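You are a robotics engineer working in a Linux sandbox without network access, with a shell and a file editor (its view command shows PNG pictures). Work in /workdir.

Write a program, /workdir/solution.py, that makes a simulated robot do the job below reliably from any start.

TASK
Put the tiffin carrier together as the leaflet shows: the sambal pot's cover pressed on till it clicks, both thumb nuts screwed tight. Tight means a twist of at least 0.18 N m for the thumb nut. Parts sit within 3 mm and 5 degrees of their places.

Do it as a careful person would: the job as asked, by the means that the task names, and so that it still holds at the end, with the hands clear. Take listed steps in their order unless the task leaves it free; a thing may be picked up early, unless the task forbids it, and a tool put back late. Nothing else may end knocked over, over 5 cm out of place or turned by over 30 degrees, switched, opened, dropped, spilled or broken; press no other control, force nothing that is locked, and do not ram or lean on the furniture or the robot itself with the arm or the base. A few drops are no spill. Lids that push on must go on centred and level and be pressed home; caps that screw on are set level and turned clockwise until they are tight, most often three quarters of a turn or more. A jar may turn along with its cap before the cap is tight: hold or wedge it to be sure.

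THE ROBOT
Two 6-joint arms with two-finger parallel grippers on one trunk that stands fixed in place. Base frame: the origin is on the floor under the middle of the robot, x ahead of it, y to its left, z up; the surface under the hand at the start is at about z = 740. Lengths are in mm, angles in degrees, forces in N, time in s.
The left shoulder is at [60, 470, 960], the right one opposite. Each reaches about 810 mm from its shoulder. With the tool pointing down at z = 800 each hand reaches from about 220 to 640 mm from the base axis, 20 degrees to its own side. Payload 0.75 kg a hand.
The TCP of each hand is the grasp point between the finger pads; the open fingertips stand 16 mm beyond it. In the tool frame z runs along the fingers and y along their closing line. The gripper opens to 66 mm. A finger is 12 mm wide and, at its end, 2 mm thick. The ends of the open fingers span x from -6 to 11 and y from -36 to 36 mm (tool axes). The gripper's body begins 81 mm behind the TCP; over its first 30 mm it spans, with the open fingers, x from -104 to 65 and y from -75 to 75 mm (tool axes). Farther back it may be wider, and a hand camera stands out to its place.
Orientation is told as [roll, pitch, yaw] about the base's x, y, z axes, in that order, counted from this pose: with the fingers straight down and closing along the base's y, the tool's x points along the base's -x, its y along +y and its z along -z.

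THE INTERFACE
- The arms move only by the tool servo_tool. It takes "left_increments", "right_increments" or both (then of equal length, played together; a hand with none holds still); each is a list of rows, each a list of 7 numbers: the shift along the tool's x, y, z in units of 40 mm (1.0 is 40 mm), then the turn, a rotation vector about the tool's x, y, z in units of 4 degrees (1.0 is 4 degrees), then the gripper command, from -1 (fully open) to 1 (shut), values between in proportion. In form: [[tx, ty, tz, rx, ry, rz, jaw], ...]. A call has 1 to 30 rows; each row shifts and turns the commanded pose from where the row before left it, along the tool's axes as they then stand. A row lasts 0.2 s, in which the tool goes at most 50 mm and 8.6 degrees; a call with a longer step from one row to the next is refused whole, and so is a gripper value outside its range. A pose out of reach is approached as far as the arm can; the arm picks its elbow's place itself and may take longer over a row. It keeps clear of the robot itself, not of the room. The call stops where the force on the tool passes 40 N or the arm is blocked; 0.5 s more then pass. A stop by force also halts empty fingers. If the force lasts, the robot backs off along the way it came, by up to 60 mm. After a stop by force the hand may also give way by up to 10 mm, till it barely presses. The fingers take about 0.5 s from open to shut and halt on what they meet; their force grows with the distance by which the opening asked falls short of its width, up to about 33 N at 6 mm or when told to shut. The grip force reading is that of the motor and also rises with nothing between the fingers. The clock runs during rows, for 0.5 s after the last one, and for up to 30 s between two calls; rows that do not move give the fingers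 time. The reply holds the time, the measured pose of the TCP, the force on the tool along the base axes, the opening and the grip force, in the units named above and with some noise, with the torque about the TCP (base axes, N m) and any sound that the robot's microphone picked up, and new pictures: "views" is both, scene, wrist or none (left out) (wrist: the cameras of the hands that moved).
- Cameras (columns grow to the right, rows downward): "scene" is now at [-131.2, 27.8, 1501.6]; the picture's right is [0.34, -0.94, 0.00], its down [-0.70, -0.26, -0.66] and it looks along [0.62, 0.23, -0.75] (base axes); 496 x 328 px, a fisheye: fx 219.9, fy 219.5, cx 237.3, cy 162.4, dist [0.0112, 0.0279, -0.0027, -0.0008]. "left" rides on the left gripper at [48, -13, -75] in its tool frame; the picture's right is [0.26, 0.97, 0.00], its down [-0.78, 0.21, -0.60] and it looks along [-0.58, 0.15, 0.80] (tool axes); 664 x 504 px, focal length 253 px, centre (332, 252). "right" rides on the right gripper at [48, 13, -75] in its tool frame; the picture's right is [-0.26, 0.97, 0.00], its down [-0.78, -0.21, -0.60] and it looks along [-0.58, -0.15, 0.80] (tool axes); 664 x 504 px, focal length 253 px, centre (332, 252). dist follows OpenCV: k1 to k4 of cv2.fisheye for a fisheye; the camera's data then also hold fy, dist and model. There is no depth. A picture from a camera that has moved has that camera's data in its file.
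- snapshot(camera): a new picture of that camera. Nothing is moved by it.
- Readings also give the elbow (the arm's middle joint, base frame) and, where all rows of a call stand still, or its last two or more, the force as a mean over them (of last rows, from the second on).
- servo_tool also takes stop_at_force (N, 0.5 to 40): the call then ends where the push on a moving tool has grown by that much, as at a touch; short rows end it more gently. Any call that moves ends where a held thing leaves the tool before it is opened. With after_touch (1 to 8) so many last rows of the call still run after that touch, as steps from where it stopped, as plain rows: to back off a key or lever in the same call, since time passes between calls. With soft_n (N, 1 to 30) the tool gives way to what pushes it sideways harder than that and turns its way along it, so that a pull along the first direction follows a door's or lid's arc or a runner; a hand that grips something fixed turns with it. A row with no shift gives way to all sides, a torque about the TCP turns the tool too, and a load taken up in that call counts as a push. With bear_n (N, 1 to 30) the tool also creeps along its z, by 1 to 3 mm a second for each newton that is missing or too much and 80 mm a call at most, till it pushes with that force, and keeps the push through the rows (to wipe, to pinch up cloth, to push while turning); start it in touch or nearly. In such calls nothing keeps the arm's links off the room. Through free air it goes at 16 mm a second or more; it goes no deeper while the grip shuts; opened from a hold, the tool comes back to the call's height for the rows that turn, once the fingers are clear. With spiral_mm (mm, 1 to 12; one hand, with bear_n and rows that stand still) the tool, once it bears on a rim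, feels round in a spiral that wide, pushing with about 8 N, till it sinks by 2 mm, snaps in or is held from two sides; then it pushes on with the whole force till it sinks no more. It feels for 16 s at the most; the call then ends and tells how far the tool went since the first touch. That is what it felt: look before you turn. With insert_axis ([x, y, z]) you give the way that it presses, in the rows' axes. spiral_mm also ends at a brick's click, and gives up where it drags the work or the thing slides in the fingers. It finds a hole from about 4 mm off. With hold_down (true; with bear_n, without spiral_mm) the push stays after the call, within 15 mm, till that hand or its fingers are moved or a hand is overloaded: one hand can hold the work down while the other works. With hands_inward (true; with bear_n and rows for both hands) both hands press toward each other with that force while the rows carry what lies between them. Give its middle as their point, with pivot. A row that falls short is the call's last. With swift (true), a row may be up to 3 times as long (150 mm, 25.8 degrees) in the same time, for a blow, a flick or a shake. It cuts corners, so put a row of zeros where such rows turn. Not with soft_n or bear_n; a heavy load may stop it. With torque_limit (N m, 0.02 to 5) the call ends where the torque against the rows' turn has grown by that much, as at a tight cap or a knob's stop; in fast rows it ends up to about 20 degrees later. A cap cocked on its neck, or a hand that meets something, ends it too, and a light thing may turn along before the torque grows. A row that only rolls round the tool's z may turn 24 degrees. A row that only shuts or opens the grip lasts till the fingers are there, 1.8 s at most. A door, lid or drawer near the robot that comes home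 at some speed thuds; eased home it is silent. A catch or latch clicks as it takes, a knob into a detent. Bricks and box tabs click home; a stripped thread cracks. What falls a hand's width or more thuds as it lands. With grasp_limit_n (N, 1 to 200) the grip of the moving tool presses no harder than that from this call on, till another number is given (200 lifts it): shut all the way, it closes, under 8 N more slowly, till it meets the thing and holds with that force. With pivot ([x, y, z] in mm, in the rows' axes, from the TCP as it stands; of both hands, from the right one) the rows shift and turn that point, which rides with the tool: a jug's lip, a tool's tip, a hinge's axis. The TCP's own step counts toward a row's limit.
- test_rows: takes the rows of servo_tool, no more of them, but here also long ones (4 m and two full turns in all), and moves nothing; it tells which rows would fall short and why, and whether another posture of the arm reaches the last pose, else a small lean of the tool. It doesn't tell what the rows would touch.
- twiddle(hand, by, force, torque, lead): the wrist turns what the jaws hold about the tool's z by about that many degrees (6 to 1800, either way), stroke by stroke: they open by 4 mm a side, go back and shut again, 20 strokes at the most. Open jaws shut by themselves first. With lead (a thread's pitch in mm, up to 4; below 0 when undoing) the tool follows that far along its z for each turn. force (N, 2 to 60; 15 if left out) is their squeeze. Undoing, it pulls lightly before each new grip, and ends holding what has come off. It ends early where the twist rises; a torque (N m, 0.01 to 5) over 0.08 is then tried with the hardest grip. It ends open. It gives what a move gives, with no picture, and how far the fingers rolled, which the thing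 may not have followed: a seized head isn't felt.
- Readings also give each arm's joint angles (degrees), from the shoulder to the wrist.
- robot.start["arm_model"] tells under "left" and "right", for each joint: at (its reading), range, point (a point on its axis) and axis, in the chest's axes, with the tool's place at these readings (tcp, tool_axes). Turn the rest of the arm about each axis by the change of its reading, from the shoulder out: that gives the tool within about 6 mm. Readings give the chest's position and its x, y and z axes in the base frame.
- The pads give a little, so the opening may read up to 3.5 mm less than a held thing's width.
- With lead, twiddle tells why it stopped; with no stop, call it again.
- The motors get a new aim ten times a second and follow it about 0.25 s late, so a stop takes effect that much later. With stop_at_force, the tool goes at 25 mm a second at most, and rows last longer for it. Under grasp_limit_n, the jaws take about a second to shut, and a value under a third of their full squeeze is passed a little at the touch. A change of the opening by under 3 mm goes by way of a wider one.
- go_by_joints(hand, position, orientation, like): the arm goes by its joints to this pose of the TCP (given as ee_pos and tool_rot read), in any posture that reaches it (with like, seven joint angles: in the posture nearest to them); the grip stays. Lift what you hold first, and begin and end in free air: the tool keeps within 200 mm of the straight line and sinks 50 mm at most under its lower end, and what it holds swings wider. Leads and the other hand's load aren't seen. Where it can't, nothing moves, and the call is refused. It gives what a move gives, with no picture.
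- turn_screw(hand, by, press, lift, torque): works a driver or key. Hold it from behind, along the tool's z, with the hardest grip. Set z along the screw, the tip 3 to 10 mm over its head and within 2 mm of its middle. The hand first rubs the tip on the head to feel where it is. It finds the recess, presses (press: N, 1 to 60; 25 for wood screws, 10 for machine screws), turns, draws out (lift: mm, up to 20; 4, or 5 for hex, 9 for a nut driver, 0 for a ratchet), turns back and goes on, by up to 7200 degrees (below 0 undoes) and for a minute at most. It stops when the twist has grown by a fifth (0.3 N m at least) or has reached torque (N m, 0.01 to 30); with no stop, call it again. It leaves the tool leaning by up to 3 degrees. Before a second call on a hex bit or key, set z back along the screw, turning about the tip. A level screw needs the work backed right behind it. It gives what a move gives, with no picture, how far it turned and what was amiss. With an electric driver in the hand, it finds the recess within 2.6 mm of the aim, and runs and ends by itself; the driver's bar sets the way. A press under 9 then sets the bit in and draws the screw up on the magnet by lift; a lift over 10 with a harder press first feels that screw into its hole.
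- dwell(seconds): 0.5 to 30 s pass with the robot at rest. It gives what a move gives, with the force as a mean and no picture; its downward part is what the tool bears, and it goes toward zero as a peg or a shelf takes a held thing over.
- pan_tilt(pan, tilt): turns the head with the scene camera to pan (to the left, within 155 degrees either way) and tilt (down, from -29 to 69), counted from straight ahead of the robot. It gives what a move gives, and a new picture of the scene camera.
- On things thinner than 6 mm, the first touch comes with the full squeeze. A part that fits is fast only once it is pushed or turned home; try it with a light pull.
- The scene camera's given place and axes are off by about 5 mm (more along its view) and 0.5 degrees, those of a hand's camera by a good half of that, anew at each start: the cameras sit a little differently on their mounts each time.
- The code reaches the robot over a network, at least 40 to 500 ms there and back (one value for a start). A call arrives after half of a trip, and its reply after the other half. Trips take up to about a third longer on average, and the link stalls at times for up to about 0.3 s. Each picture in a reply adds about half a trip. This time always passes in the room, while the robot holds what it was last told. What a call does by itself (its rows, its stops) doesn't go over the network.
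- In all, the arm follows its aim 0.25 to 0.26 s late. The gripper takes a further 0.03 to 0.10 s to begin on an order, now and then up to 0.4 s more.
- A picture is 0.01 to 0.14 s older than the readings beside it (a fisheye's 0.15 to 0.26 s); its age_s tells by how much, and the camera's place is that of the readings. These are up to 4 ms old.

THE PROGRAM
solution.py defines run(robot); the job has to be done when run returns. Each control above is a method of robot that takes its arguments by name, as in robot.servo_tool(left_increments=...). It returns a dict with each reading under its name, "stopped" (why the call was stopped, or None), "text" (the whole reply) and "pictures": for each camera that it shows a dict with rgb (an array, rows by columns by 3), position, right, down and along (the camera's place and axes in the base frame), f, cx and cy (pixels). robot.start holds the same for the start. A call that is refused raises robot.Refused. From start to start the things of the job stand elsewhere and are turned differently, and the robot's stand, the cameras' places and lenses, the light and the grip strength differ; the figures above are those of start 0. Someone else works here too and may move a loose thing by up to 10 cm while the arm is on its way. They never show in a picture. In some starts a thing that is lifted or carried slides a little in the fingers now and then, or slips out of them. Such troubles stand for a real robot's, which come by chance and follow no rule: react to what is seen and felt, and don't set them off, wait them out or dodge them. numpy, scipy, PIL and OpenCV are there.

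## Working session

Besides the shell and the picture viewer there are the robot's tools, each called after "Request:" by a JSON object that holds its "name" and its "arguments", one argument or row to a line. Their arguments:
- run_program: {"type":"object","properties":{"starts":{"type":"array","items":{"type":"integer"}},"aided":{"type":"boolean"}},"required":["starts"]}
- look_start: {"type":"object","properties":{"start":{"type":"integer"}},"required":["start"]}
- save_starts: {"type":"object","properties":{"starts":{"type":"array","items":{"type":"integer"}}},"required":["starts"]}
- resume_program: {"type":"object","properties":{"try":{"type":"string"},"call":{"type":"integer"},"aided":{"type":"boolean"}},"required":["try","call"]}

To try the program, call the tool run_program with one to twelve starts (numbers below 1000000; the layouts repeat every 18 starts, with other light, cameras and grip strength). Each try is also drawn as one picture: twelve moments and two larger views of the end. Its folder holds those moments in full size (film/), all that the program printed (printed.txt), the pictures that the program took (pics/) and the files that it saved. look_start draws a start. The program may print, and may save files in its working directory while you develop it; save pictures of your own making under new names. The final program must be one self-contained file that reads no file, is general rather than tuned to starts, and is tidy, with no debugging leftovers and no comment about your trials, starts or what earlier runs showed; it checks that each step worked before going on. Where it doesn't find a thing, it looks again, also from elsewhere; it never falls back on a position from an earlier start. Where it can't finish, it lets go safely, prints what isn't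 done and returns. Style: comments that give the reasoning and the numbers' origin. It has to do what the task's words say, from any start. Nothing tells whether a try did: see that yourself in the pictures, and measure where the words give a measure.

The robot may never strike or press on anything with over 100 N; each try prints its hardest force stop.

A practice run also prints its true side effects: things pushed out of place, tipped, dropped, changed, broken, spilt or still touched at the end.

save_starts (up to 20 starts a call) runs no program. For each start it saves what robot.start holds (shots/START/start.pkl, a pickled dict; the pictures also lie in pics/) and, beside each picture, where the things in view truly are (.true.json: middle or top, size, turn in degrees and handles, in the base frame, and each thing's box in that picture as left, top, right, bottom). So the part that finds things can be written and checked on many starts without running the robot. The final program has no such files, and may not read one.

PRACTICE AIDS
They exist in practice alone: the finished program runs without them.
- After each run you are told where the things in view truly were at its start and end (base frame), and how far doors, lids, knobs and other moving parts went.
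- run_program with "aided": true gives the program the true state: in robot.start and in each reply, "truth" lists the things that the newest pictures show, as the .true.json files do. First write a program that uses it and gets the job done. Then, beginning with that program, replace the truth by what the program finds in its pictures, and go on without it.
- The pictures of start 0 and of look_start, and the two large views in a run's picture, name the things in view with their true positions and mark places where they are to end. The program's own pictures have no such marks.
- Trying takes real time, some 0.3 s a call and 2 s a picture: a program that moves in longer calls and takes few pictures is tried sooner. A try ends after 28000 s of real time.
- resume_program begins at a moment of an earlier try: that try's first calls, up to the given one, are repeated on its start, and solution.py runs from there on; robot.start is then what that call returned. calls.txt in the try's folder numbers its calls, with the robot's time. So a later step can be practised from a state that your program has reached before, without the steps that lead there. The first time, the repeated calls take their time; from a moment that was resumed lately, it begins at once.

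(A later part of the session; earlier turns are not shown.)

```bash
cd /workdir; cat src/70_handling.py src/80_job.py
```

```text
# ----------------------------------------------------------------------------
# Taking hold of things and setting them down
# ----------------------------------------------------------------------------

PAD = np.array([4.0, 0, 9])   # the middle of the fingertips' pads, in tool axes


class Grasp:
    """A way to hold a thing: the pads close on `point` (its axes) along the thing's y
    turned by `angle`.  The hand may roll about the thing's x and lean about the closing
    line; its fingertips stay above `lowest`.  `cost` tells how much less safe a hold it is."""

    def __init__(self, point, width, opening, angle=0, lean=0, roll=0, lowest=0, cost=0):
        self.width, self.opening, self.cost = width, opening, cost + abs(lean) / 12 + abs(roll) / 10
        self.point = np.array(point, float)
        T = shift(*point) @ about(2, angle) @ about(0, roll) @ about(1, lean) @ DOWN @ shift(*-PAD)
        tips = apply(T, [(-2, 0, 16), (10, 0, 16)])[:, 2].min()
        self.tool = shift(z=max(lowest - tips, 0)) @ T


LEANS = (0, 15, -15, 30, -30, 42, -42)
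# A tier is pinched at its wall, half way between the eyes, so that the hand passes between the rods.
TIER_GRASPS = [Grasp(apply(about(2, off), (0, 53.4, 36)), 2.2, 26, off + flip, lean, cost=abs(off) / 20)
               for off in (0, 12, -12, 22, -22, 32, -32) for flip in (0, 180) for lean in LEANS[:5]]
GRASPS = {
    SLOTTED_TIER: TIER_GRASPS, PLAIN_TIER: TIER_GRASPS, SEATED_TIER: TIER_GRASPS,
    FRAME: [Grasp((ROD_X, 0, 110), 6, 36, angle, lean, cost=2 * abs(np.cos(np.radians(angle))))
            for angle in range(0, 360, 30) for lean in (*LEANS, 55, -55)],
    DIVIDER: [Grasp((x, 0, 26), 3, 22, 0, lean, cost=abs(x) / 25) for x in (0, 16, -16, 24, -24, 32, -32) for lean in LEANS],
    POT: [Grasp((0, 0, 19), 44, 64, 0, lean) for lean in LEANS],
    COVER: [Grasp((0, 0, 5), 50, OPEN, 0, lean, lowest=2.5) for lean in LEANS],
    NUT: [Grasp((0, 0, 10), 25, 46, 0, lean, lowest=4.5) for lean in LEANS],
    LID: [Grasp((0, 0, 18), 20, 42, angle, lean, lowest=12) for angle in range(0, 180, 20) for lean in LEANS],
    HANDLE: [Grasp((0, 0, 40), 17.6, 40, 0, lean, roll) for lean in LEANS for roll in (0, 20, -20)],
}


def twins(kind, T):
    """The poses in which a thing looks just as it does at T."""
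    return [T @ about(2, angle) for angle in range(0, 360, 15 if kind.is_round else 180)]


def best_hold(arm, kind, T, grasp, lift, clearance):
    """Of a thing's twin poses, the one at which this grasp has most room, down at the
    thing and `lift` mm above it; and a mark for that room, below 0 if there is too little."""
    best, most = None, -1
    for twin in twins(kind, T):
        tool = twin @ grasp.tool
        ends = [arm.reach(tool, 2), arm.reach(shift(z=lift) @ tool, 2)]
        if ends[0] is None or ends[1] is None:
            continue
        spare = np.min([np.minimum(q - JOINT_RANGE[:, 0], JOINT_RANGE[:, 1] - q) for q in ends])
        gap = min(clearance.of_hand(shift(z=up) @ tool) for up in (0, 25, 60) if up <= lift)
        mark = min(gap, 9) + min(spare, 20) / 4 + min(np.cos(np.radians(ends[0][5])), 0)
        if gap > 2.5 and mark > most:
            best, most = twin, mark
    return best, most


def choose_grasp(room, thing, places, arms, grasps=None):
    """The arm and the grasp that do best at all of these places (pose, lift) of the thing."""
    best, most, shapes = None, -np.inf, room.shapes(thing)
    for arm in arms:
        clearances = {}
        for grasp in grasps or GRASPS[thing.kind]:
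            marks = []
            for k, (T, lift) in enumerate(places):
                if k not in clearances:
                    clearances[k] = Clearance(arm, grasp.opening, [*shapes, (thing.kind, T)])
                marks.append(best_hold(arm, thing.kind, T, grasp, lift, clearances[k])[1])
                if marks[-1] < 0 or marks[-1] - grasp.cost < most:
                    break
            else:
                mark = (min(marks) + np.mean(marks)) / 2 - grasp.cost
                if mark > most:
                    best, most = (arm, grasp), mark
    return best


def hold_at(room, arm, thing, T, grasp, lift):
    """The twin of T at which the grasp fits best."""
    twin, _ = best_hold(arm, thing.kind, T, grasp, lift, Clearance(arm, grasp.opening, [*room.shapes(thing), (thing.kind, T)]))
    if twin is None:
        raise Trouble(f"the {arm.side} hand has no room at the {thing.name}")
    return twin


HOVER = 70   # mm above a grasp: the thing is in the camera's view, the fingers are clear of it


def pick(room, arm, thing, grasp):
    """Looks at the thing from just above, takes it and lifts it off."""
    room.park(arm.other)
    arm.set_opening(OPEN)
    room.renew(thing, hold_at(room, arm, thing, thing.pose, grasp, HOVER), thing.stay.doubt)
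    room.travel(arm, arm.reach(shift(z=HOVER) @ thing.pose @ grasp.tool))
    if not room.look(arm, {thing: spread((3, 3, 0.7), (0.7, 0.7, 2))}):
        raise Trouble(f"the {thing.name} is not where it was")
    tool = thing.pose @ grasp.tool
    arm.set_opening(grasp.opening)
    # The fingertips stop just over the thing to take aim.
    above = shift(z=min(thing.kind.height - grasp.point[2], 25) + 16) @ tool
    arm.steer(above, PAD)
    arm.settle(above, PAD, within=1.2, height=4)
    arm.steer(tool, PAD, touching=True)
    arm.settle(tool, PAD, within=1.2, height=1.5, touching=True)
    miss = arm.miss(tool, PAD)
    log('pick', thing.name, arm.side, 'miss', miss * [1, 1, 1, 57, 57, 57], np.round(arm.q))
    if np.linalg.norm(miss[:3]) > 4:
        raise Trouble(f"the {arm.side} hand did not get down round the {thing.name}")
    arm.set_opening(0)
    log('   width', arm.width, arm.reply[arm.side + '_finger_force'])
    if not grasp.width - 4.5 < arm.width < grasp.width + 3:
        raise Trouble(f"the fingers closed to {arm.width:.0f} mm on the {thing.name}")
    # Closing centres the thing between the fingers.
    grip = inverse(arm.tcp) @ thing.pose
    arm.held, arm.grip, thing.holder = thing, shift(y=-apply(grip, grasp.point)[1]) @ grip, arm
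    arm.steer(shift(z=20) @ arm.tcp, pace=8, touching=True)
    arm.steer(shift(z=HOVER) @ tool, touching=True)
    log('   lifted', arm.width)


def in_hand(arm, mm, degrees):
    """The doubt of a held thing's pose: it slides along the pads and turns about them."""
    carry = adjoint(inverse(arm.grip) @ shift(*PAD))
    return carry * spread((mm, mm / 3, mm), degrees) ** 2 @ carry.T


def study(room, arm, bases, views=2, loose=1.0):
    """Measures the held thing and those it is to go on, in the same pictures: from the
    other hand, which goes to so many `views` or stays if none, and from the holding hand."""
    thing, watcher, eyes, seen = arm.held, arm.other, [], []
    doubts = {thing: in_hand(arm, 3 * loose, 3 * loose), **{base: loose * spread((2, 2, 0.5), (0.5, 0.5, 1.5)) for base in bases}}
    room.renew(thing, doubt=spread(5, 5))
    for base in bases:
        room.renew(base, doubt=base.stay.doubt)
    for _ in range(max(views, 1)):
        q = views and room.viewpoint(watcher, apply(thing.pose, (0, 0, thing.kind.height / 2)), list(doubts), eyes)
        if views and q is not None:
            room.travel(watcher, q)
        found = room.look(watcher, doubts)
        eyes.append(room.pictures[-1].camera[:3, 3])
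        doubts.update({other: spread(0.5, 0.4) for other in found})
        seen += found
    seen += room.look(arm, doubts)
    log('  studied', truth(room, thing), *[truth(room, b) for b in bases])
    for other in doubts:
        if other not in seen:
            raise Trouble(f"the {other.name} is not to be seen where it should be")


def enter(arm, goal, point, depth):
    """Takes the held thing from just above `goal`, where it first meets its partner, to so
    many mm below.  `point` (the thing's axes) is what has to be in the right place.

    The stroke is made by the shoulder alone, which moves the hand almost straight
    down and scatters least; the start is set off by the stroke's slant."""
    point, tool = apply(arm.grip, point), goal @ inverse(arm.grip)
    end = joints_for(arm.shoulder, tool)
    if end is None:
        raise Trouble(f"a place is out of the {arm.side} arm's reach")
    arm.settle(arm.tcp_at(end - arm.drop_of(6, point)), point, within=0.6, height=3)
    miss = arm.miss(tool, point)
    log('   settled', arm.miss(arm.tcp_at(end - arm.drop_of(6, point)), point) * [1, 1, 1, 57, 57, 57])
    arm.follow([arm.q + arm.drop_of(depth - miss[2], point)], pace=2, touching=True)
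    log('   entered', arm.miss(tool, point) * [1, 1, 1, 57, 57, 57])


def lower(arm, goal, push=3):
    """Lets the held thing down toward its goal and a little beyond.  The arm yields about
    a mm for each newton, so it is sent no more than 15 mm ahead of where it has got to.
    Returns how high above its goal the thing has come to rest."""
    point, tool = arm.grip[:3, 3], goal @ inverse(arm.grip)
    height, stalls = -arm.miss(tool, point)[2], 0
    while height > 0.7 and stalls < 2:
        arm.steer(shift(z=max(height - 15, -push)) @ tool, point, pace=6, touching=True)
        before, height = height, -arm.miss(tool, point)[2]
        stalls = stalls + 1 if before - height < 1.5 else 0
        log('   lower', arm.miss(tool, point) * [1, 1, 1, 57, 57, 57], arm.reply[arm.side + '_wrist_force'], arm.width)
    return height


def release(room, arm, opening, lift):
    """Lets go without a jerk and draws the hand straight up."""
    thing = arm.held
    arm.follow([arm.q], touching=True)
    T = thing.pose
    arm.set_opening(opening)
    arm.held = thing.holder = None
    room.renew(thing, T, spread(2, 2))
    arm.steer(shift(z=lift) @ arm.tcp, touching=True)


def carry(room, arm, T):
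    """Brings the held thing to this pose."""
    q = arm.reach(T @ inverse(arm.grip))
    if q is None:
        raise Trouble(f"the {arm.side} arm cannot bring the {arm.held.name} to its place")
    room.travel(arm, q)


def set_down(room, arm, grasp, place):
    """Stands the held thing on the table or a tray."""
    thing = arm.held
    place = hold_at(room, arm, thing, place, grasp, HOVER)
    carry(room, arm, shift(z=30) @ place)
    study(room, arm, [], views=1)
    height = lower(arm, place)
    release(room, arm, grasp.opening, HOVER)
    if height > 4:
        raise Trouble(f"the {thing.name} came to rest {height:.0f} mm above its place")
    room.renew(thing, place)
    if not room.look(arm.other, {thing: spread((3, 3, 0.3), (0.3, 0.3, 3))}):
        raise Trouble(f"the {thing.name} is not where it was set down")
    log('set down', truth(room, thing))


def free_places(room, thing, taken):
    """Level places for a thing, 25 mm clear of the others and 90 mm of the points `taken`."""
    others = cKDTree(np.vstack([apply(T, kind.points) for kind, T in room.shapes(thing)])[:, :2])
    taken = cKDTree(taken[:, :2])
    for x, y in itertools.product(range(290, 560, 20), range(-480, 481, 20)):
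        for angle in (0,) if thing.kind.is_round else (0, 90):
            T = shift(x, y, room.floor_at((x, y))) @ about(2, angle)
            points = apply(T, thing.kind.points[::3])[:, :2]
            gap = others.query(points, distance_upper_bound=60)[0].min()
            if gap > 25 and taken.query(points, distance_upper_bound=90)[0].min() > 90 and room.bears(points):
                yield T, min(gap, 60)


def set_aside(room, thing, taken, suits):
    """Moves a thing to a free place near by that `suits` what comes next."""
    def cost(place):
        T, gap = place
        far = min(np.linalg.norm(T[:2, 3] - arm.shoulder[:2]) for arm in room.arms)
        return np.linalg.norm(T[:3, 3] - thing.pose[:3, 3]) / 4 + max(far - 480, 0) - gap
    for T, _ in sorted(free_places(room, thing, taken), key=cost):
        way = suits(T) and choose_grasp(room, thing, [(thing.pose, HOVER), (T, HOVER)], room.arms)
        if way:
            log('aside', thing.name, T[:3, 3], way[0].side)
            pick(room, way[0], thing, way[1])
            set_down(room, *way, T)
            return
    raise Trouble(f"there is no place to move the {thing.name} to")


def fetch(room, thing, goal, lift, arms, grasps=None):
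    """Picks a thing up with a grasp that also serves at its goal.  Where there is none,
    it is first put down elsewhere.  Returns the arm, the grasp and the goal's twin for it."""
    def way_from(T):
        return choose_grasp(room, thing, [(T, HOVER), (goal, lift)], arms, grasps)
    if not way_from(thing.pose):
        set_aside(room, thing, apply(room.site, FRAME.points), way_from)
    way = way_from(thing.pose)
    if not way:
        raise Trouble(f"no hand can take the {thing.name} to its place")
    arm, grasp = way
    log('fetch', thing.name, arm.side, grasp.point, grasp.cost)
    pick(room, arm, thing, grasp)
    return arm, grasp, hold_at(room, arm, thing, goal, grasp, lift)


# ----------------------------------------------------------------------------
# The leaflet's steps
# ----------------------------------------------------------------------------

NUT_SEAT = 154.6


def upright_spare(arm, T):
    """Degrees of the elbow's range that are left with the hand upright over a nut at T."""
    q = arm.reach(shift(z=30) @ level(T) @ GRASPS[NUT][0].tool @ about(2, heading(T)))
    return -99 if q is None else q[2] - JOINT_RANGE[2, 0]


def choose_site(room, frame):
    """Where to build.  The nuts are turned with the hand upright, and so an arm reaches only
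    about 570 mm; that holds for both arms only at the front, between the trays.  With the
    rods one behind the other, each hand's camera has both in view while the other hand works."""
    fixed = cKDTree(np.vstack([apply(thing.pose, thing.kind.points) for thing in room.known() if thing.kind not in GRASPS]))
    loose = [(thing, cKDTree(apply(thing.pose, thing.kind.points)[:, :2])) for thing in room.known(frame) if thing.kind in GRASPS]
    best, least = None, np.inf
    for x, y, angle in itertools.product(range(320, 390, 10), range(-90, 100, 10), (0, 15, -15, 30, -30)):
        T = shift(x, y, TABLE) @ about(2, angle)
        points = apply(T, FRAME.points[::3])
        spare = max(upright_spare(arm, T @ shift(ROD_X, 0, ROD_TOP)) for arm in room.arms)
        gap = fixed.query(points)[0].min()
        if spare > 6 and gap > 12 and room.floor_at((x, y)) == TABLE and room.bears(points):
            in_way = [thing for thing, tree in loose if tree.query(points[:, :2])[0].min() < 35]
            cost = 6 * len(in_way) + abs(y) / 15 + abs(angle) / 10 - min(spare, 20) / 3 - min(gap, 40) / 8
            if cost < least:
                best, least = (T, in_way), cost
    if best is None:
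        raise Trouble("there is no room to build the carrier within reach")
    return best


def place_frame(room, frame):
    room.site, in_way = choose_site(room, frame)
    log('site', room.site[:3, 3], heading(room.site), [t.name for t in in_way])
    taken = np.vstack([apply(room.site, FRAME.points), apply(frame.pose, FRAME.points)])
    for thing in in_way:
        set_aside(room, thing, taken, lambda T: True)
    arm, grasp, goal = fetch(room, frame, room.site, HOVER, room.arms)
    set_down(room, arm, grasp, goal)
    frame.fitted = True


def check_seat(room, arm, thing, base, seat):
    room.renew(base, doubt=base.stay.doubt)
    room.renew(thing, base.pose @ seat, spread(2, 2))
    found = room.look(arm.other, {thing: spread(1.5, 1.5), base: spread((1.5, 1.5, 0.5), (0.5, 0.5, 1))})
    found += room.look(arm, {thing: spread(1, 1), base: spread(0.7, 0.5)})
    log('SEAT', thing.name, to_twist(inverse(base.pose @ seat) @ thing.pose) * [1, 1, 1, 57, 57, 57], [t.name for t in found], truth(room, thing))
    thing.fitted = True


def thread(room, thing, frame, seat, eye_height):
    """Puts a part's two eyes over the rods and lets it down to its seat."""
    lift = ROD_TOP - eye_height - seat
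    arm, grasp, goal = fetch(room, thing, frame.pose @ shift(z=seat), lift + 25, room.arms)
    twin = about(2, heading(inverse(frame.pose) @ goal))
    carry(room, arm, shift(z=lift + 22) @ goal)
    study(room, arm, [frame])
    for _ in range(5):
        enter(arm, level(frame.pose) @ shift(z=seat + lift) @ twin, (0, 0, eye_height), 7)
        study(room, arm, [frame], views=0, loose=0.5)
        rods = np.array([(ROD_X, 0, 0), (-ROD_X, 0, 0)])
        eyes = apply(inverse(frame.pose @ twin) @ thing.pose, rods + (0, 0, eye_height)) - rods - (0, 0, ROD_TOP)
        log('   eyes', eyes.ravel())
        if eyes[:, 2].max() < -2.5 and np.hypot(*eyes[:, :2].T).max() < 3:
            break
        arm.steer(shift(z=12) @ arm.tcp, touching=True)
        study(room, arm, [frame], views=0, loose=0.5)
    else:
        raise Trouble(f"the {thing.name} does not go on the rods")
    lower(arm, level(frame.pose) @ shift(z=seat) @ twin)
    release(room, arm, grasp.opening, lift + 30)
    check_seat(room, arm, thing, frame, shift(z=seat) @ twin)


def insert(room, thing, base, seat, meets, shown):
    """Sets a part into another.  It meets it `meets` mm above its seat, and is studied `shown` mm above."""
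    arm, grasp, goal = fetch(room, thing, base.pose @ seat, shown + 20, room.arms)
    seat = inverse(base.pose) @ goal
    carry(room, arm, shift(z=shown + 15) @ goal)
    arm.steer(shift(z=shown) @ goal @ inverse(arm.grip))
    study(room, arm, [base])
    enter(arm, shift(z=meets) @ base.pose @ seat, (0, 0, 0), min(meets + 2, 7))
    lower(arm, base.pose @ seat)
    study(room, arm, [base], views=0, loose=0.5)
    log('   in hand at', to_twist(inverse(base.pose @ seat) @ thing.pose) * [1, 1, 1, 57, 57, 57], arm.heard[-300:] if 'click' in arm.heard else '')
    release(room, arm, grasp.opening if thing.kind != DIVIDER else 14, shown + 40)
    check_seat(room, arm, thing, base, seat)
    return arm


def press_cover(room, arm, cover):
    arm.set_opening(20)
    tool = max((twin @ shift(z=10.6) @ about(1, lean) @ DOWN @ shift(-4, 0, -16) for twin in twins(COVER, level(cover.pose)) for lean in (0, 10, -10)),
               key=lambda T: -99 if arm.reach(shift(z=40) @ T, 4) is None else room.clearance(arm).of_hand(shift(z=10) @ T) - tilt(T) / 3 - abs(arm.reach(shift(z=40) @ T) - arm.q).sum() / 50)
    room.travel(arm, arm.reach(shift(z=40) @ tool))
    arm.settle(shift(z=5) @ tool, (4, 0, 16), within=1)
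    arm.heard = ""
    for push in (5, 10, 15, 20, 25, 30):
        arm.steer(shift(z=-push) @ tool, (4, 0, 16), pace=3, touching=True)
        log('press', push, arm.miss(tool, (4, 0, 16)), arm.reply[arm.side + '_wrist_force'], 'click' in arm.heard)
        if 'click' in arm.heard:
            log(arm.reply['text'])
            break
    arm.steer(shift(z=70) @ tool, touching=True)


def screw(room, nut, frame, lid, x):
    goal = level(frame.pose) @ shift(x, 0, ROD_TOP)
    arms = [arm for arm in room.arms if upright_spare(arm, goal) > 2]
    arm, grasp, goal = fetch(room, nut, goal, 25, arms, GRASPS[NUT][:1])
    seat = inverse(level(frame.pose)) @ goal
    carry(room, arm, shift(z=22) @ goal)
    handle = next(t for t in room.things if t.kind is HANDLE)
    study(room, arm, [frame, handle])
    enter(arm, level(frame.pose) @ seat, (0, 0, 0), 6)
    study(room, arm, [frame, handle], views=0, loose=0.5)
    log('   nut at', to_twist(inverse(frame.pose @ seat) @ nut.pose) * [1, 1, 1, 57, 57, 57], np.round(arm.q))
    for k in range(5):
        r = room.robot.twiddle(hand=arm.side, by=720, force=15, torque=0.25, lead=1.0)
        arm.take_reading(r)
        log(r['text'])
        arm.forget_command()
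        arm.opening = arm.width
        log(arm.miss(frame.pose @ seat @ inverse(arm.grip)), np.round(arm.q))
        room.look(arm.other, {})
        log(truth(room, nut), truth(room, frame))
        if r['stopped']:
            break
    release(room, arm, 40, 50)
    check_seat(room, arm, nut, frame, shift(x, 0, NUT_SEAT))
```

```bash
cd /workdir; cat dev/aid.py dev/probe5.py dev/build.py dev/show.py
```

```text
# ---- development only: truth-based start ----
import pickle,time,os
np.set_printoptions(precision=2, suppress=True, linewidth=170)
LOG=open('log.txt','w')
def log(*a): print(*a,file=LOG,flush=True)
KINDS={'tiffin frame':FRAME,'green tiffin tier':SLOTTED_TIER,'yellow tiffin tier':PLAIN_TIER,'pink tiffin tier':SEATED_TIER,'tier divider':DIVIDER,'sambal pot':POT,'sambal pot cover':COVER,'tiffin lid':LID,'tiffin handle':HANDLE,'thumb nut':NUT,'black tier tray':TIER_TRAY,'black lid tray':LID_TRAY,'tiffin leaflet':LEAFLET}
def truepose(t):
    n=t['name']; y=t['yaw']+(90 if n in('tier divider','black tier tray','black lid tray','tiffin leaflet') else 0)
    T=shift(*t['centre'][:2],t['centre'][2]-t['size'][2]/2 if t['tilt'] else t['foot_top_z'][0])@about(2,y)
    return T@shift(-96.5) if n=='tiffin leaflet' else T
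class Spy:
    def __init__(s,robot): s.robot=robot; s.start=robot.start; s.truth={}; s.note(robot.start); s.n=0
    def note(s,r):
        for t in r.get('truth') or []:
            s.truth[(t['name'],tuple(np.round(np.array(t['centre'])/20)) if t['name']=='thumb nut' else 0)]=t
        s.last=r
    def __getattr__(s,name):
        f=getattr(s.robot,name)
        if name=='Refused': return f
        def g(**k):
            r=f(**k); s.note(r); s.n+=1; return r
        return g
SURVEY_DEV=[(330,300,1010,0,0,0),(430,300,1010,0,5,0),(420,430,1000,-90,-5,0),(440,280,1000,-90,12,0),(400,150,1010,-50,12,0),(330,110,1010,0,0,-15),(480,130,1020,0,15,-15)]
def truth_start(robot):
    room=Room(Spy(robot))
    for a in room.arms: a.anchor()
    for a in room.arms: room.park(a)
    for a in room.arms:
        for x,y,z,yaw,tl,roll in SURVEY_DEV:
            q=a.reach(shift(x,y*a.sign,z)@about(2,yaw*a.sign)@about(1,-tl)@about(0,roll*a.sign)@DOWN)
            a.follow([q]); room.photograph(a)
        room.park(a)
    for t in room.robot.truth.values():
        th=Thing(t['name'],KINDS[t['name']]); th.stay=Stay(truepose(t),spread(.5,(1.5,1.5,.5) if t['tilt'] else (.3,.3,.5))); room.things.append(th)
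    for stage in range(3):
        for p in room.pictures:
            p.sightings=[]
            for th in room.things:
                if th.kind in (SLOTTED_TIER,PLAIN_TIER,SEATED_TIER,LID) and np.linalg.norm(th.pose[:3,3]-p.camera[:3,3])<480:
                    s=room.sight(p,th,spread(.5,.5),spread(*[(5,3),(1,.5),(.5,.2)][stage]))
                    if s.is_good and s.share<.5: p.sightings.pop()
            p.shelve()
        adjust(room.pictures,room.arms,12 if stage==0 else 4)
    S=[s for p in room.pictures for s in p.sightings]
    log(len(S),'match %.2f misfit %.1f'%(np.median([s.match for s in S]),np.median([s.misfit for s in S])),*[np.r_[a.offset,to_twist(inverse(a.told_mount)@a.mount)[:3]] for a in room.arms])
    return room
def named(room,key): return [t for t in room.things if t.name.endswith(key)]
def dump(room,name='room.pkl'):
    r=room.robot; room.robot=None
    for a in room.arms: a.robot=None; a.reply={k:v for k,v in a.reply.items() if k!='pictures'}
    P=[dict(side=p.arm.side,reading=p.reading,slip=p.slip,rgb=p.rgb,tag=getattr(p,'tag',''),width=getattr(p,'width',66),screens=[(o.side,q) for o,q,b in p.screens]) for p in room.pictures]
    pickle.dump(dict(start={k:v for k,v in r.start.items()},pics=P,cal=[(a.offset,a.mount) for a in room.arms],things=[(t.name,t.pose) for t in room.known()]),open(name,'wb'))
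    room.robot=r
    for a in room.arms: a.robot=r
KEPT=[]
def keep(room,picture,doubts):
    im=(255*(picture.rgb/255.)**.7).astype(np.uint8); im=cv2.resize(im,None,fx=1.5,fy=1.5,interpolation=cv2.INTER_CUBIC); found=[s.thing for s in picture.sightings]
    for th in doubts:
        if not th.stay: continue
        e,_=picture.edges_of(th.kind,th.stay.pose,room.known(th))
        for x in (picture.project(apply(inverse(picture.camera)@th.stay.pose,e[:,:3]))+.5)*1.5-.5: cv2.circle(im,tuple(int(v) for v in np.round(x*16)),12,(0,255,255) if th in found else (255,0,255),-1,cv2.LINE_AA,4)
    cv2.imwrite('look%03d.jpg'%room.pictures.index(picture),im[::-1,::-1,::-1],[1,88])
REC=open('sights.pkl','wb')
def record(room,p,thing,doubt):
    pickle.dump(dict(n=room.pictures.index(p),side=p.arm.side,reading=p.reading,slip=p.slip,widths=[a.width for a in room.arms],screen=p.screens[0][1],cal=[(a.offset,a.mount) for a in room.arms],name=thing.name,held=bool(thing.holder),T=thing.stay.pose,doubt=doubt,others=[(o.name,o.pose) for o in room.known(thing)]),REC); REC.flush()
def truth(room,thing):
    T=[t for t in room.robot.truth.values() if t['name']==thing.name]; c=apply(thing.pose,(0,0,thing.kind.height/2)); t=min(T,key=lambda t:np.linalg.norm(c-t['centre']))
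    return 'true %s yaw %s tilt %s | est %s yaw %.1f tilt %.1f'%(t['centre'],t['yaw'],t['tilt'],c.round(1),heading(thing.pose),tilt(thing.pose))
import traceback
def run(robot):
  try:
    room=truth_start(robot)
    for t in room.things: t.stay.doubt=STANDING if t.kind!=HANDLE else spread(3,3)
    N=lambda k:named(room,k)[0]
    frame=N('frame'); place_frame(room,frame)
    thread(room,N('green tiffin tier'),frame,3.5,43.5)
    insert(room,N('divider'),N('green tiffin tier'),shift(z=6.6)@about(2,90),30,55)
    thread(room,N('yellow tiffin tier'),frame,48.7,43.5)
    thread(room,N('pink tiffin tier'),frame,93.9,43.5)
    insert(room,N('pot'),N('pink tiffin tier'),shift(z=7),5,45)
    arm=insert(room,N('cover'),N('pot'),shift(z=22),8,30)
    press_cover(room,arm,N('cover'))
    check_seat(room,arm,N('cover'),N('pink tiffin tier'),shift(z=29))
    thread(room,N('lid'),frame,139.1,7)
    thread(room,N('handle'),frame,149.6,0)
    for nut,x in zip(named(room,'nut'),(69,-69)): screw(room,nut,frame,N('lid'),x)
    for a in room.arms: room.park(a)
  except Exception: log(traceback.format_exc())
import glob,sys
def source(upto='99'): return ''.join(open(f).read() for f in sorted(glob.glob('/workdir/src/*.py')) if f.split('/')[-1][:2]<=upto)
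if __name__=='__main__':
    s=source()
    for f in sys.argv[1:]: s+='\n'+open(f).read()
    open('/workdir/solution.py','w').write(s)
import sys,cv2,glob; sys.path.insert(0,'/workdir/dev')
from mont import mont
run=sys.argv[1]; ns=[int(a) for a in sys.argv[2].split(',')]; sc=float(sys.argv[3]) if len(sys.argv)>3 else .66; cols=int(sys.argv[4]) if len(sys.argv)>4 else 3
mont([cv2.imread(f'/workdir/runs/{run}/look{n:03d}.jpg')[...,::-1] for n in ns],min(cols,len(ns)),scale=sc,labels=ns)
```

```bash
cd /workdir; python3 dev/build.py dev/aid.py dev/probe5.py; python3 -c "import ast;ast.parse(open('solution.py').read())"; cat dev/h.py; ls runs | tail -20
```

```text
"""dev harness"""
import sys,pickle,time,glob,os; sys.path.insert(0,'/workdir/dev')
import build; exec(build.source(os.environ.get('UPTO','99')))
log=print; keep=record=lambda *a:None
from mont import mont,plot
np.set_printoptions(precision=2, suppress=True, linewidth=170)
KINDS={'tiffin frame':FRAME,'green tiffin tier':SLOTTED_TIER,'yellow tiffin tier':PLAIN_TIER,'pink tiffin tier':SEATED_TIER,'tier divider':DIVIDER,'sambal pot':POT,'sambal pot cover':COVER,'tiffin lid':LID,'tiffin handle':HANDLE,'thumb nut':NUT,'black tier tray':TIER_TRAY,'black lid tray':LID_TRAY,'tiffin leaflet':LEAFLET}
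def truepose(t):
    n=t['name']; y=t['yaw']+(90 if n in('tier divider','black tier tray','black lid tray','tiffin leaflet') else 0)
    T=shift(*t['centre'][:2],t['centre'][2]-t['size'][2]/2 if t['tilt'] else t['foot_top_z'][0])@about(2,y)
    return T@shift(-96.5) if n=='tiffin leaflet' else T
class FakeRobot:
    def __init__(s,start): s.start=start
def loadsurvey(run):
    L=pickle.load(open(f'/workdir/runs/{run}/log.pkl','rb')); R=FakeRobot(L['start']); arms=[Arm(R,s) for s in('left','right')]; pics=[]; truth={}
    for s in L['shots']:
        a=arms[s['side']=='right']; a.width=s['width']; pics.append(Picture(a,s['pic'],[]))
        for t in s['truth']: truth[(t['name'],tuple(np.round(np.array(t['centre'])/20)))]=t
    return arms,pics,list(truth.values())
def overlay(pic,items,others=(),size=400,pad=10,full=False,flip=True):
    U=[]
    for kind,T in items:
        e,_=pic.edges_of(kind,T,others); U.append(pic.project(apply(inverse(pic.camera)@T,e[:,:3])))
    u=np.vstack(U)
    if full or len(u)<3: lo,hi=np.array([0,0]),pic.arm.size
    else: lo=np.maximum(u.min(0).astype(int)-pad,0); hi=np.minimum(u.max(0).astype(int)+pad,pic.arm.size)
    S=size/(hi-lo).max(); im=cv2.resize((255*(pic.rgb[lo[1]:hi[1],lo[0]:hi[0]]/255.)**.7).astype(np.uint8),None,fx=S,fy=S,interpolation=cv2.INTER_CUBIC)
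    for x in (u-lo+.5)*S-.5: cv2.circle(im,tuple(int(v) for v in np.round(x*16)),14,(255,0,255),-1,cv2.LINE_AA,4)
    return im[::-1,::-1] if flip else im
def loadroom(run,name='room.pkl'):
    D=pickle.load(open(f'/workdir/runs/{run}/{name}','rb')); room=Room(FakeRobot(D['start']))
    for a,(o,m) in zip(room.arms,D['cal']): a.offset,a.mount=o,m
    for n,T in D['things']:
        th=Thing(n,KINDS[n]); th.stay=Stay(T,spread(1,1)); room.things.append(th)
    for p in D['pics']:
        a=room.arms[p['side']=='right']; o=a.other; a.width=p['width'] if p['tag']!='hand' else 66; o.width=p['width']; o.reading=p['screens'][0][1]
        P=Picture.__new__(Picture); View.__init__(P,a,p['reading'],room.arms); P.rgb=p['rgb']; P.sightings=[]; P.slip=p['slip']; P.tag=p['tag']; P.shelve(); room.pictures.append(P)
    return room
def named(room,key): return [t for t in room.things if t.name.endswith(key)]
def crop(pic,th,size=400,pad=8,dots=True):
    u=pic.project(apply(inverse(pic.camera)@th.pose,th.kind.points))
    lo=np.maximum(u.min(0).astype(int)-pad,0); hi=np.minimum(u.max(0).astype(int)+pad,pic.arm.size)
    S=size/(hi-lo).max(); im=cv2.resize((255*(pic.rgb[lo[1]:hi[1],lo[0]:hi[0]]/255.)**.6).astype(np.uint8),None,fx=S,fy=S,interpolation=cv2.INTER_CUBIC)
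    if dots:
        e,_=pic.edges_of(th.kind,th.pose,[]); u=pic.project(apply(inverse(pic.camera)@th.pose,e[:,:3]))
        for x in (u-lo+.5)*S-.5: cv2.circle(im,tuple(int(v) for v in np.round(x*16)),16,(0,255,255),-1,cv2.LINE_AA,4)
    return im[::-1,::-1]
def wire(im,pic,T,body,S=1,col=(0,255,255)):
    for c in body.corners:
        P=apply(inverse(pic.camera)@T,c)
        for i in range(8):
            for b in (1,2,4):
                if not i&b:
                    L=P[i]+(P[i|b]-P[i])*np.linspace(0,1,12)[:,None]; L=L[L[:,2]>5]
                    if len(L)>1: cv2.polylines(im,[np.round(((pic.project(L)+.5)*S-.5)*16).astype(np.int32)],False,col,1,cv2.LINE_AA,4)
006_start11
006_start2
006_start3
006_start4
006_start5
006_start6
006_start7
006_start8
006_start9
007_start12
007_start13
007_start14
007_start15
007_start16
007_start17
008_start4
008_start9
009_start1
009_start10
009_start4
```

Request:
{"name": "run_program", "arguments": {
  "starts": [0,1,2,4],
  "aided": true
}}

```text
start 0: the program ran to its end; ended at 363 s after 225 calls; force stops 0; side effects: none; picture: runs/010_start0/film.png
truly, at the start (base frame, mm): tiffin frame middle [485.0, -21.0, 824.0], turned -161.0 degrees; green tiffin tier middle [394.0, 317.0, 770.0], turned 161.0 degrees; yellow tiffin tier middle [583.0, 332.0, 770.0], turned 177.0 degrees; pink tiffin tier middle [445.0, -245.0, 769.0], turned 180.0 degrees; tier divider middle [423.0, 204.0, 762.0], turned -88.0 degrees; sambal pot middle [555.0, 179.0, 759.0], turned 168.0 degrees; tiffin lid middle [445.0, -405.0, 757.0], turned 180.0 degrees; tiffin handle middle [637.0, -333.0, 769.0], turned 34.0 degrees; sambal pot cover middle [628.0, -93.0, 746.0], turned 173.0 degrees; thumb nut middle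 [328.0, 175.0, 748.0], turned 121.0 degrees; thumb nut middle [313.0, -237.0, 748.0], turned -114.0 degrees; black tier tray middle [490.0, 286.0, 747.0], turned -88.0 degrees
truly, at the end (base frame, mm): tiffin frame middle [334.0, 4.0, 824.0], turned -150.0 degrees; green tiffin tier middle [334.0, 3.0, 770.0], turned 30.0 degrees; yellow tiffin tier middle [334.0, 3.0, 816.0], turned -150.0 degrees; pink tiffin tier middle [334.0, 4.0, 862.0], turned -149.0 degrees; tiffin lid middle [445.0, -405.0, 757.0], turned 180.0 degrees; tiffin handle middle [637.0, -333.0, 769.0], turned 35.0 degrees; thumb nut middle [328.0, 175.0, 748.0], turned 121.0 degrees; thumb nut middle [313.0, -237.0, 748.0], turned -114.0 degrees; black tier tray middle [490.0, 286.0, 747.0], turned -88.0 degrees; black lid tray middle [500.0, -330.0, 745.0], turned -90.0 degrees; tiffin leaflet middle [780.0, -40.0, 873.0], turned -90.0 degrees

start 1: the program ran to its end; ended at 283 s after 147 calls; force stops 0; side effects: tiffin divider is still touched; picture: runs/010_start1/film.png
truly, at the start (base frame, mm): tiffin frame middle [489.0, -38.0, 824.0], turned 142.0 degrees; green tiffin tier middle [390.0, 331.0, 769.0], turned 83.0 degrees; yellow tiffin tier middle [532.0, 315.0, 769.0], turned -89.0 degrees; pink tiffin tier middle [395.0, -245.0, 769.0], turned -180.0 degrees; tier divider middle [391.0, 173.0, 762.0], turned -89.0 degrees; sambal pot middle [307.0, 37.0, 755.0], turned -161.0 degrees; tiffin lid middle [362.0, -401.0, 757.0], turned -173.0 degrees; tiffin handle middle [616.0, -328.0, 769.0], turned 34.0 degrees; sambal pot cover middle [315.0, -112.0, 746.0], turned 137.0 degrees; thumb nut middle [624.0, 302.0, 748.0], turned -134.0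 degrees; thumb nut middle [277.0, -218.0, 748.0], turned 0.0 degrees; black lid tray middle [450.0, -330.0, 745.0], turned -90.0 degrees; tiffin leaflet middle [730.0, -40.0, 873.0], turned -90.0 degrees; black tier tray middle [460.0, 254.0, 747.0], turned -89.0 degrees
truly, at the end (base frame, mm): tiffin frame middle [351.0, -75.0, 824.0], turned -179.0 degrees; green tiffin tier middle [350.0, -76.0, 770.0], turned -179.0 degrees; yellow tiffin tier middle [532.0, 315.0, 769.0], turned -89.0 degrees; pink tiffin tier middle [395.0, -245.0, 769.0], turned -180.0 degrees; tier divider middle [351.0, -78.0, 768.0], turned -180.0 degrees; sambal pot middle [307.0, 37.0, 755.0], turned -161.0 degrees; tiffin lid middle [362.0, -401.0, 757.0], turned -173.0 degrees; thumb nut middle [624.0, 302.0, 748.0], turned -134.0 degrees; black lid tray middle [450.0, -330.0, 745.0], turned -90.0 degrees; black tier tray middle [460.0, 254.0, 747.0], turned -89.0 degrees; tiffin leaflet middle [730.0, -40.0, 873.0], turned -90.0 degrees

start 2: the program ran to its end; ended at 277 s after 165 calls; force stops 0; side effects: tiffin divider is still touched; picture: runs/010_start2/film.png
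truly, at the start (base frame, mm): tiffin frame middle [496.0, 44.0, 824.0], turned -92.0 degrees; green tiffin tier middle [391.0, 407.0, 769.0], turned -90.0 degrees; yellow tiffin tier middle [555.0, 368.0, 769.0], turned 167.0 degrees; pink tiffin tier middle [332.0, 46.0, 765.0], turned 120.0 degrees; tier divider middle [394.0, 267.0, 762.0], turned -90.0 degrees; sambal pot middle [341.0, 218.0, 759.0], turned 177.0 degrees; tiffin lid middle [438.0, -351.0, 757.0], turned -179.0 degrees; tiffin handle middle [682.0, -347.0, 766.0], turned -86.0 degrees; sambal pot cover middle [608.0, -338.0, 750.0], turned -127.0 degrees; thumb nut middle [624.0, -39.0, 748.0], turned -26.0 degrees; thumb nut middle [361.0, -207.0, 752.0], turned 92.0 degrees; black tier tray middle [464.0, 347.0, 747.0], turned -90.0 degrees; black lid tray middle [492.0, -275.0, 745.0], turned -89.0 degrees
truly, at the end (base frame, mm): tiffin frame middle [330.0, 1.0, 824.0], turned -150.0 degrees; green tiffin tier middle [330.0, 1.0, 770.0], turned 29.0 degrees; yellow tiffin tier middle [555.0, 368.0, 769.0], turned 167.0 degrees; pink tiffin tier middle [492.0, -216.0, 769.0], turned 0.0 degrees; tier divider middle [331.0, 0.0, 768.0], turned -151.0 degrees; sambal pot middle [341.0, 218.0, 759.0], turned 177.0 degrees; tiffin lid middle [438.0, -351.0, 757.0], turned -179.0 degrees; tiffin handle middle [682.0, -347.0, 766.0], turned -86.0 degrees; sambal pot cover middle [608.0, -338.0, 750.0], turned -127.0 degrees; black lid tray middle [492.0, -275.0, 745.0], turned -89.0 degrees; black tier tray middle [464.0, 347.0, 747.0], turned -90.0 degrees; tiffin leaflet middle [780.0, -4.0, 873.0], turned -86.0 degrees

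start 4: the program ran to its end; ended at 351 s after 222 calls; force stops 0; side effects: none; picture: runs/010_start4/film.png
truly, at the start (base frame, mm): tiffin frame middle [431.0, -37.0, 824.0], turned -75.0 degrees; green tiffin tier middle [364.0, 316.0, 769.0], turned -82.0 degrees; yellow tiffin tier middle [507.0, 315.0, 769.0], turned 100.0 degrees; pink tiffin tier middle [403.0, -237.0, 769.0], turned 178.0 degrees; tier divider middle [386.0, 178.0, 762.0], turned -82.0 degrees; sambal pot middle [485.0, 166.0, 759.0], turned 35.0 degrees; tiffin lid middle [438.0, -416.0, 757.0], turned 70.0 degrees; tiffin handle middle [604.0, -440.0, 769.0], turned 137.0 degrees; sambal pot cover middle [581.0, -197.0, 750.0], turned 160.0 degrees; thumb nut middle [329.0, 130.0, 752.0], turned 94.0 degrees; thumb nut middle [323.0, -106.0, 748.0], turned 155.0 degrees; black lid tray middle [456.0, -324.0, 745.0], turned -92.0 degrees; tiffin leaflet middle [731.0, -53.0, 873.0], turned -91.0 degrees; black tier tray middle [445.0, 267.0, 747.0], turned -82.0 degrees
truly, at the end (base frame, mm): tiffin frame middle [334.0, -3.0, 824.0], turned -151.0 degrees; green tiffin tier middle [333.0, -3.0, 770.0], turned 29.0 degrees; yellow tiffin tier middle [334.0, -2.0, 816.0], turned -150.0 degrees; pink tiffin tier middle [334.0, -2.0, 862.0], turned -151.0 degrees; sambal pot middle [485.0, 166.0, 759.0], turned 35.0 degrees; tiffin lid middle [438.0, -416.0, 757.0], turned 70.0 degrees; tiffin handle middle [604.0, -440.0, 769.0], turned 137.0 degrees; sambal pot cover middle [581.0, -197.0, 750.0], turned 160.0 degrees; thumb nut middle [329.0, 130.0, 752.0], turned 94.0 degrees; thumb nut middle [323.0, -106.0, 748.0], turned 155.0 degrees; black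 tier tray middle [445.0, 267.0, 747.0], turned -82.0 degrees; black lid tray middle [456.0, -324.0, 745.0], turned -92.0 degrees; tiffin leaflet middle [731.0, -53.0, 873.0], turned -91.0 degrees
```

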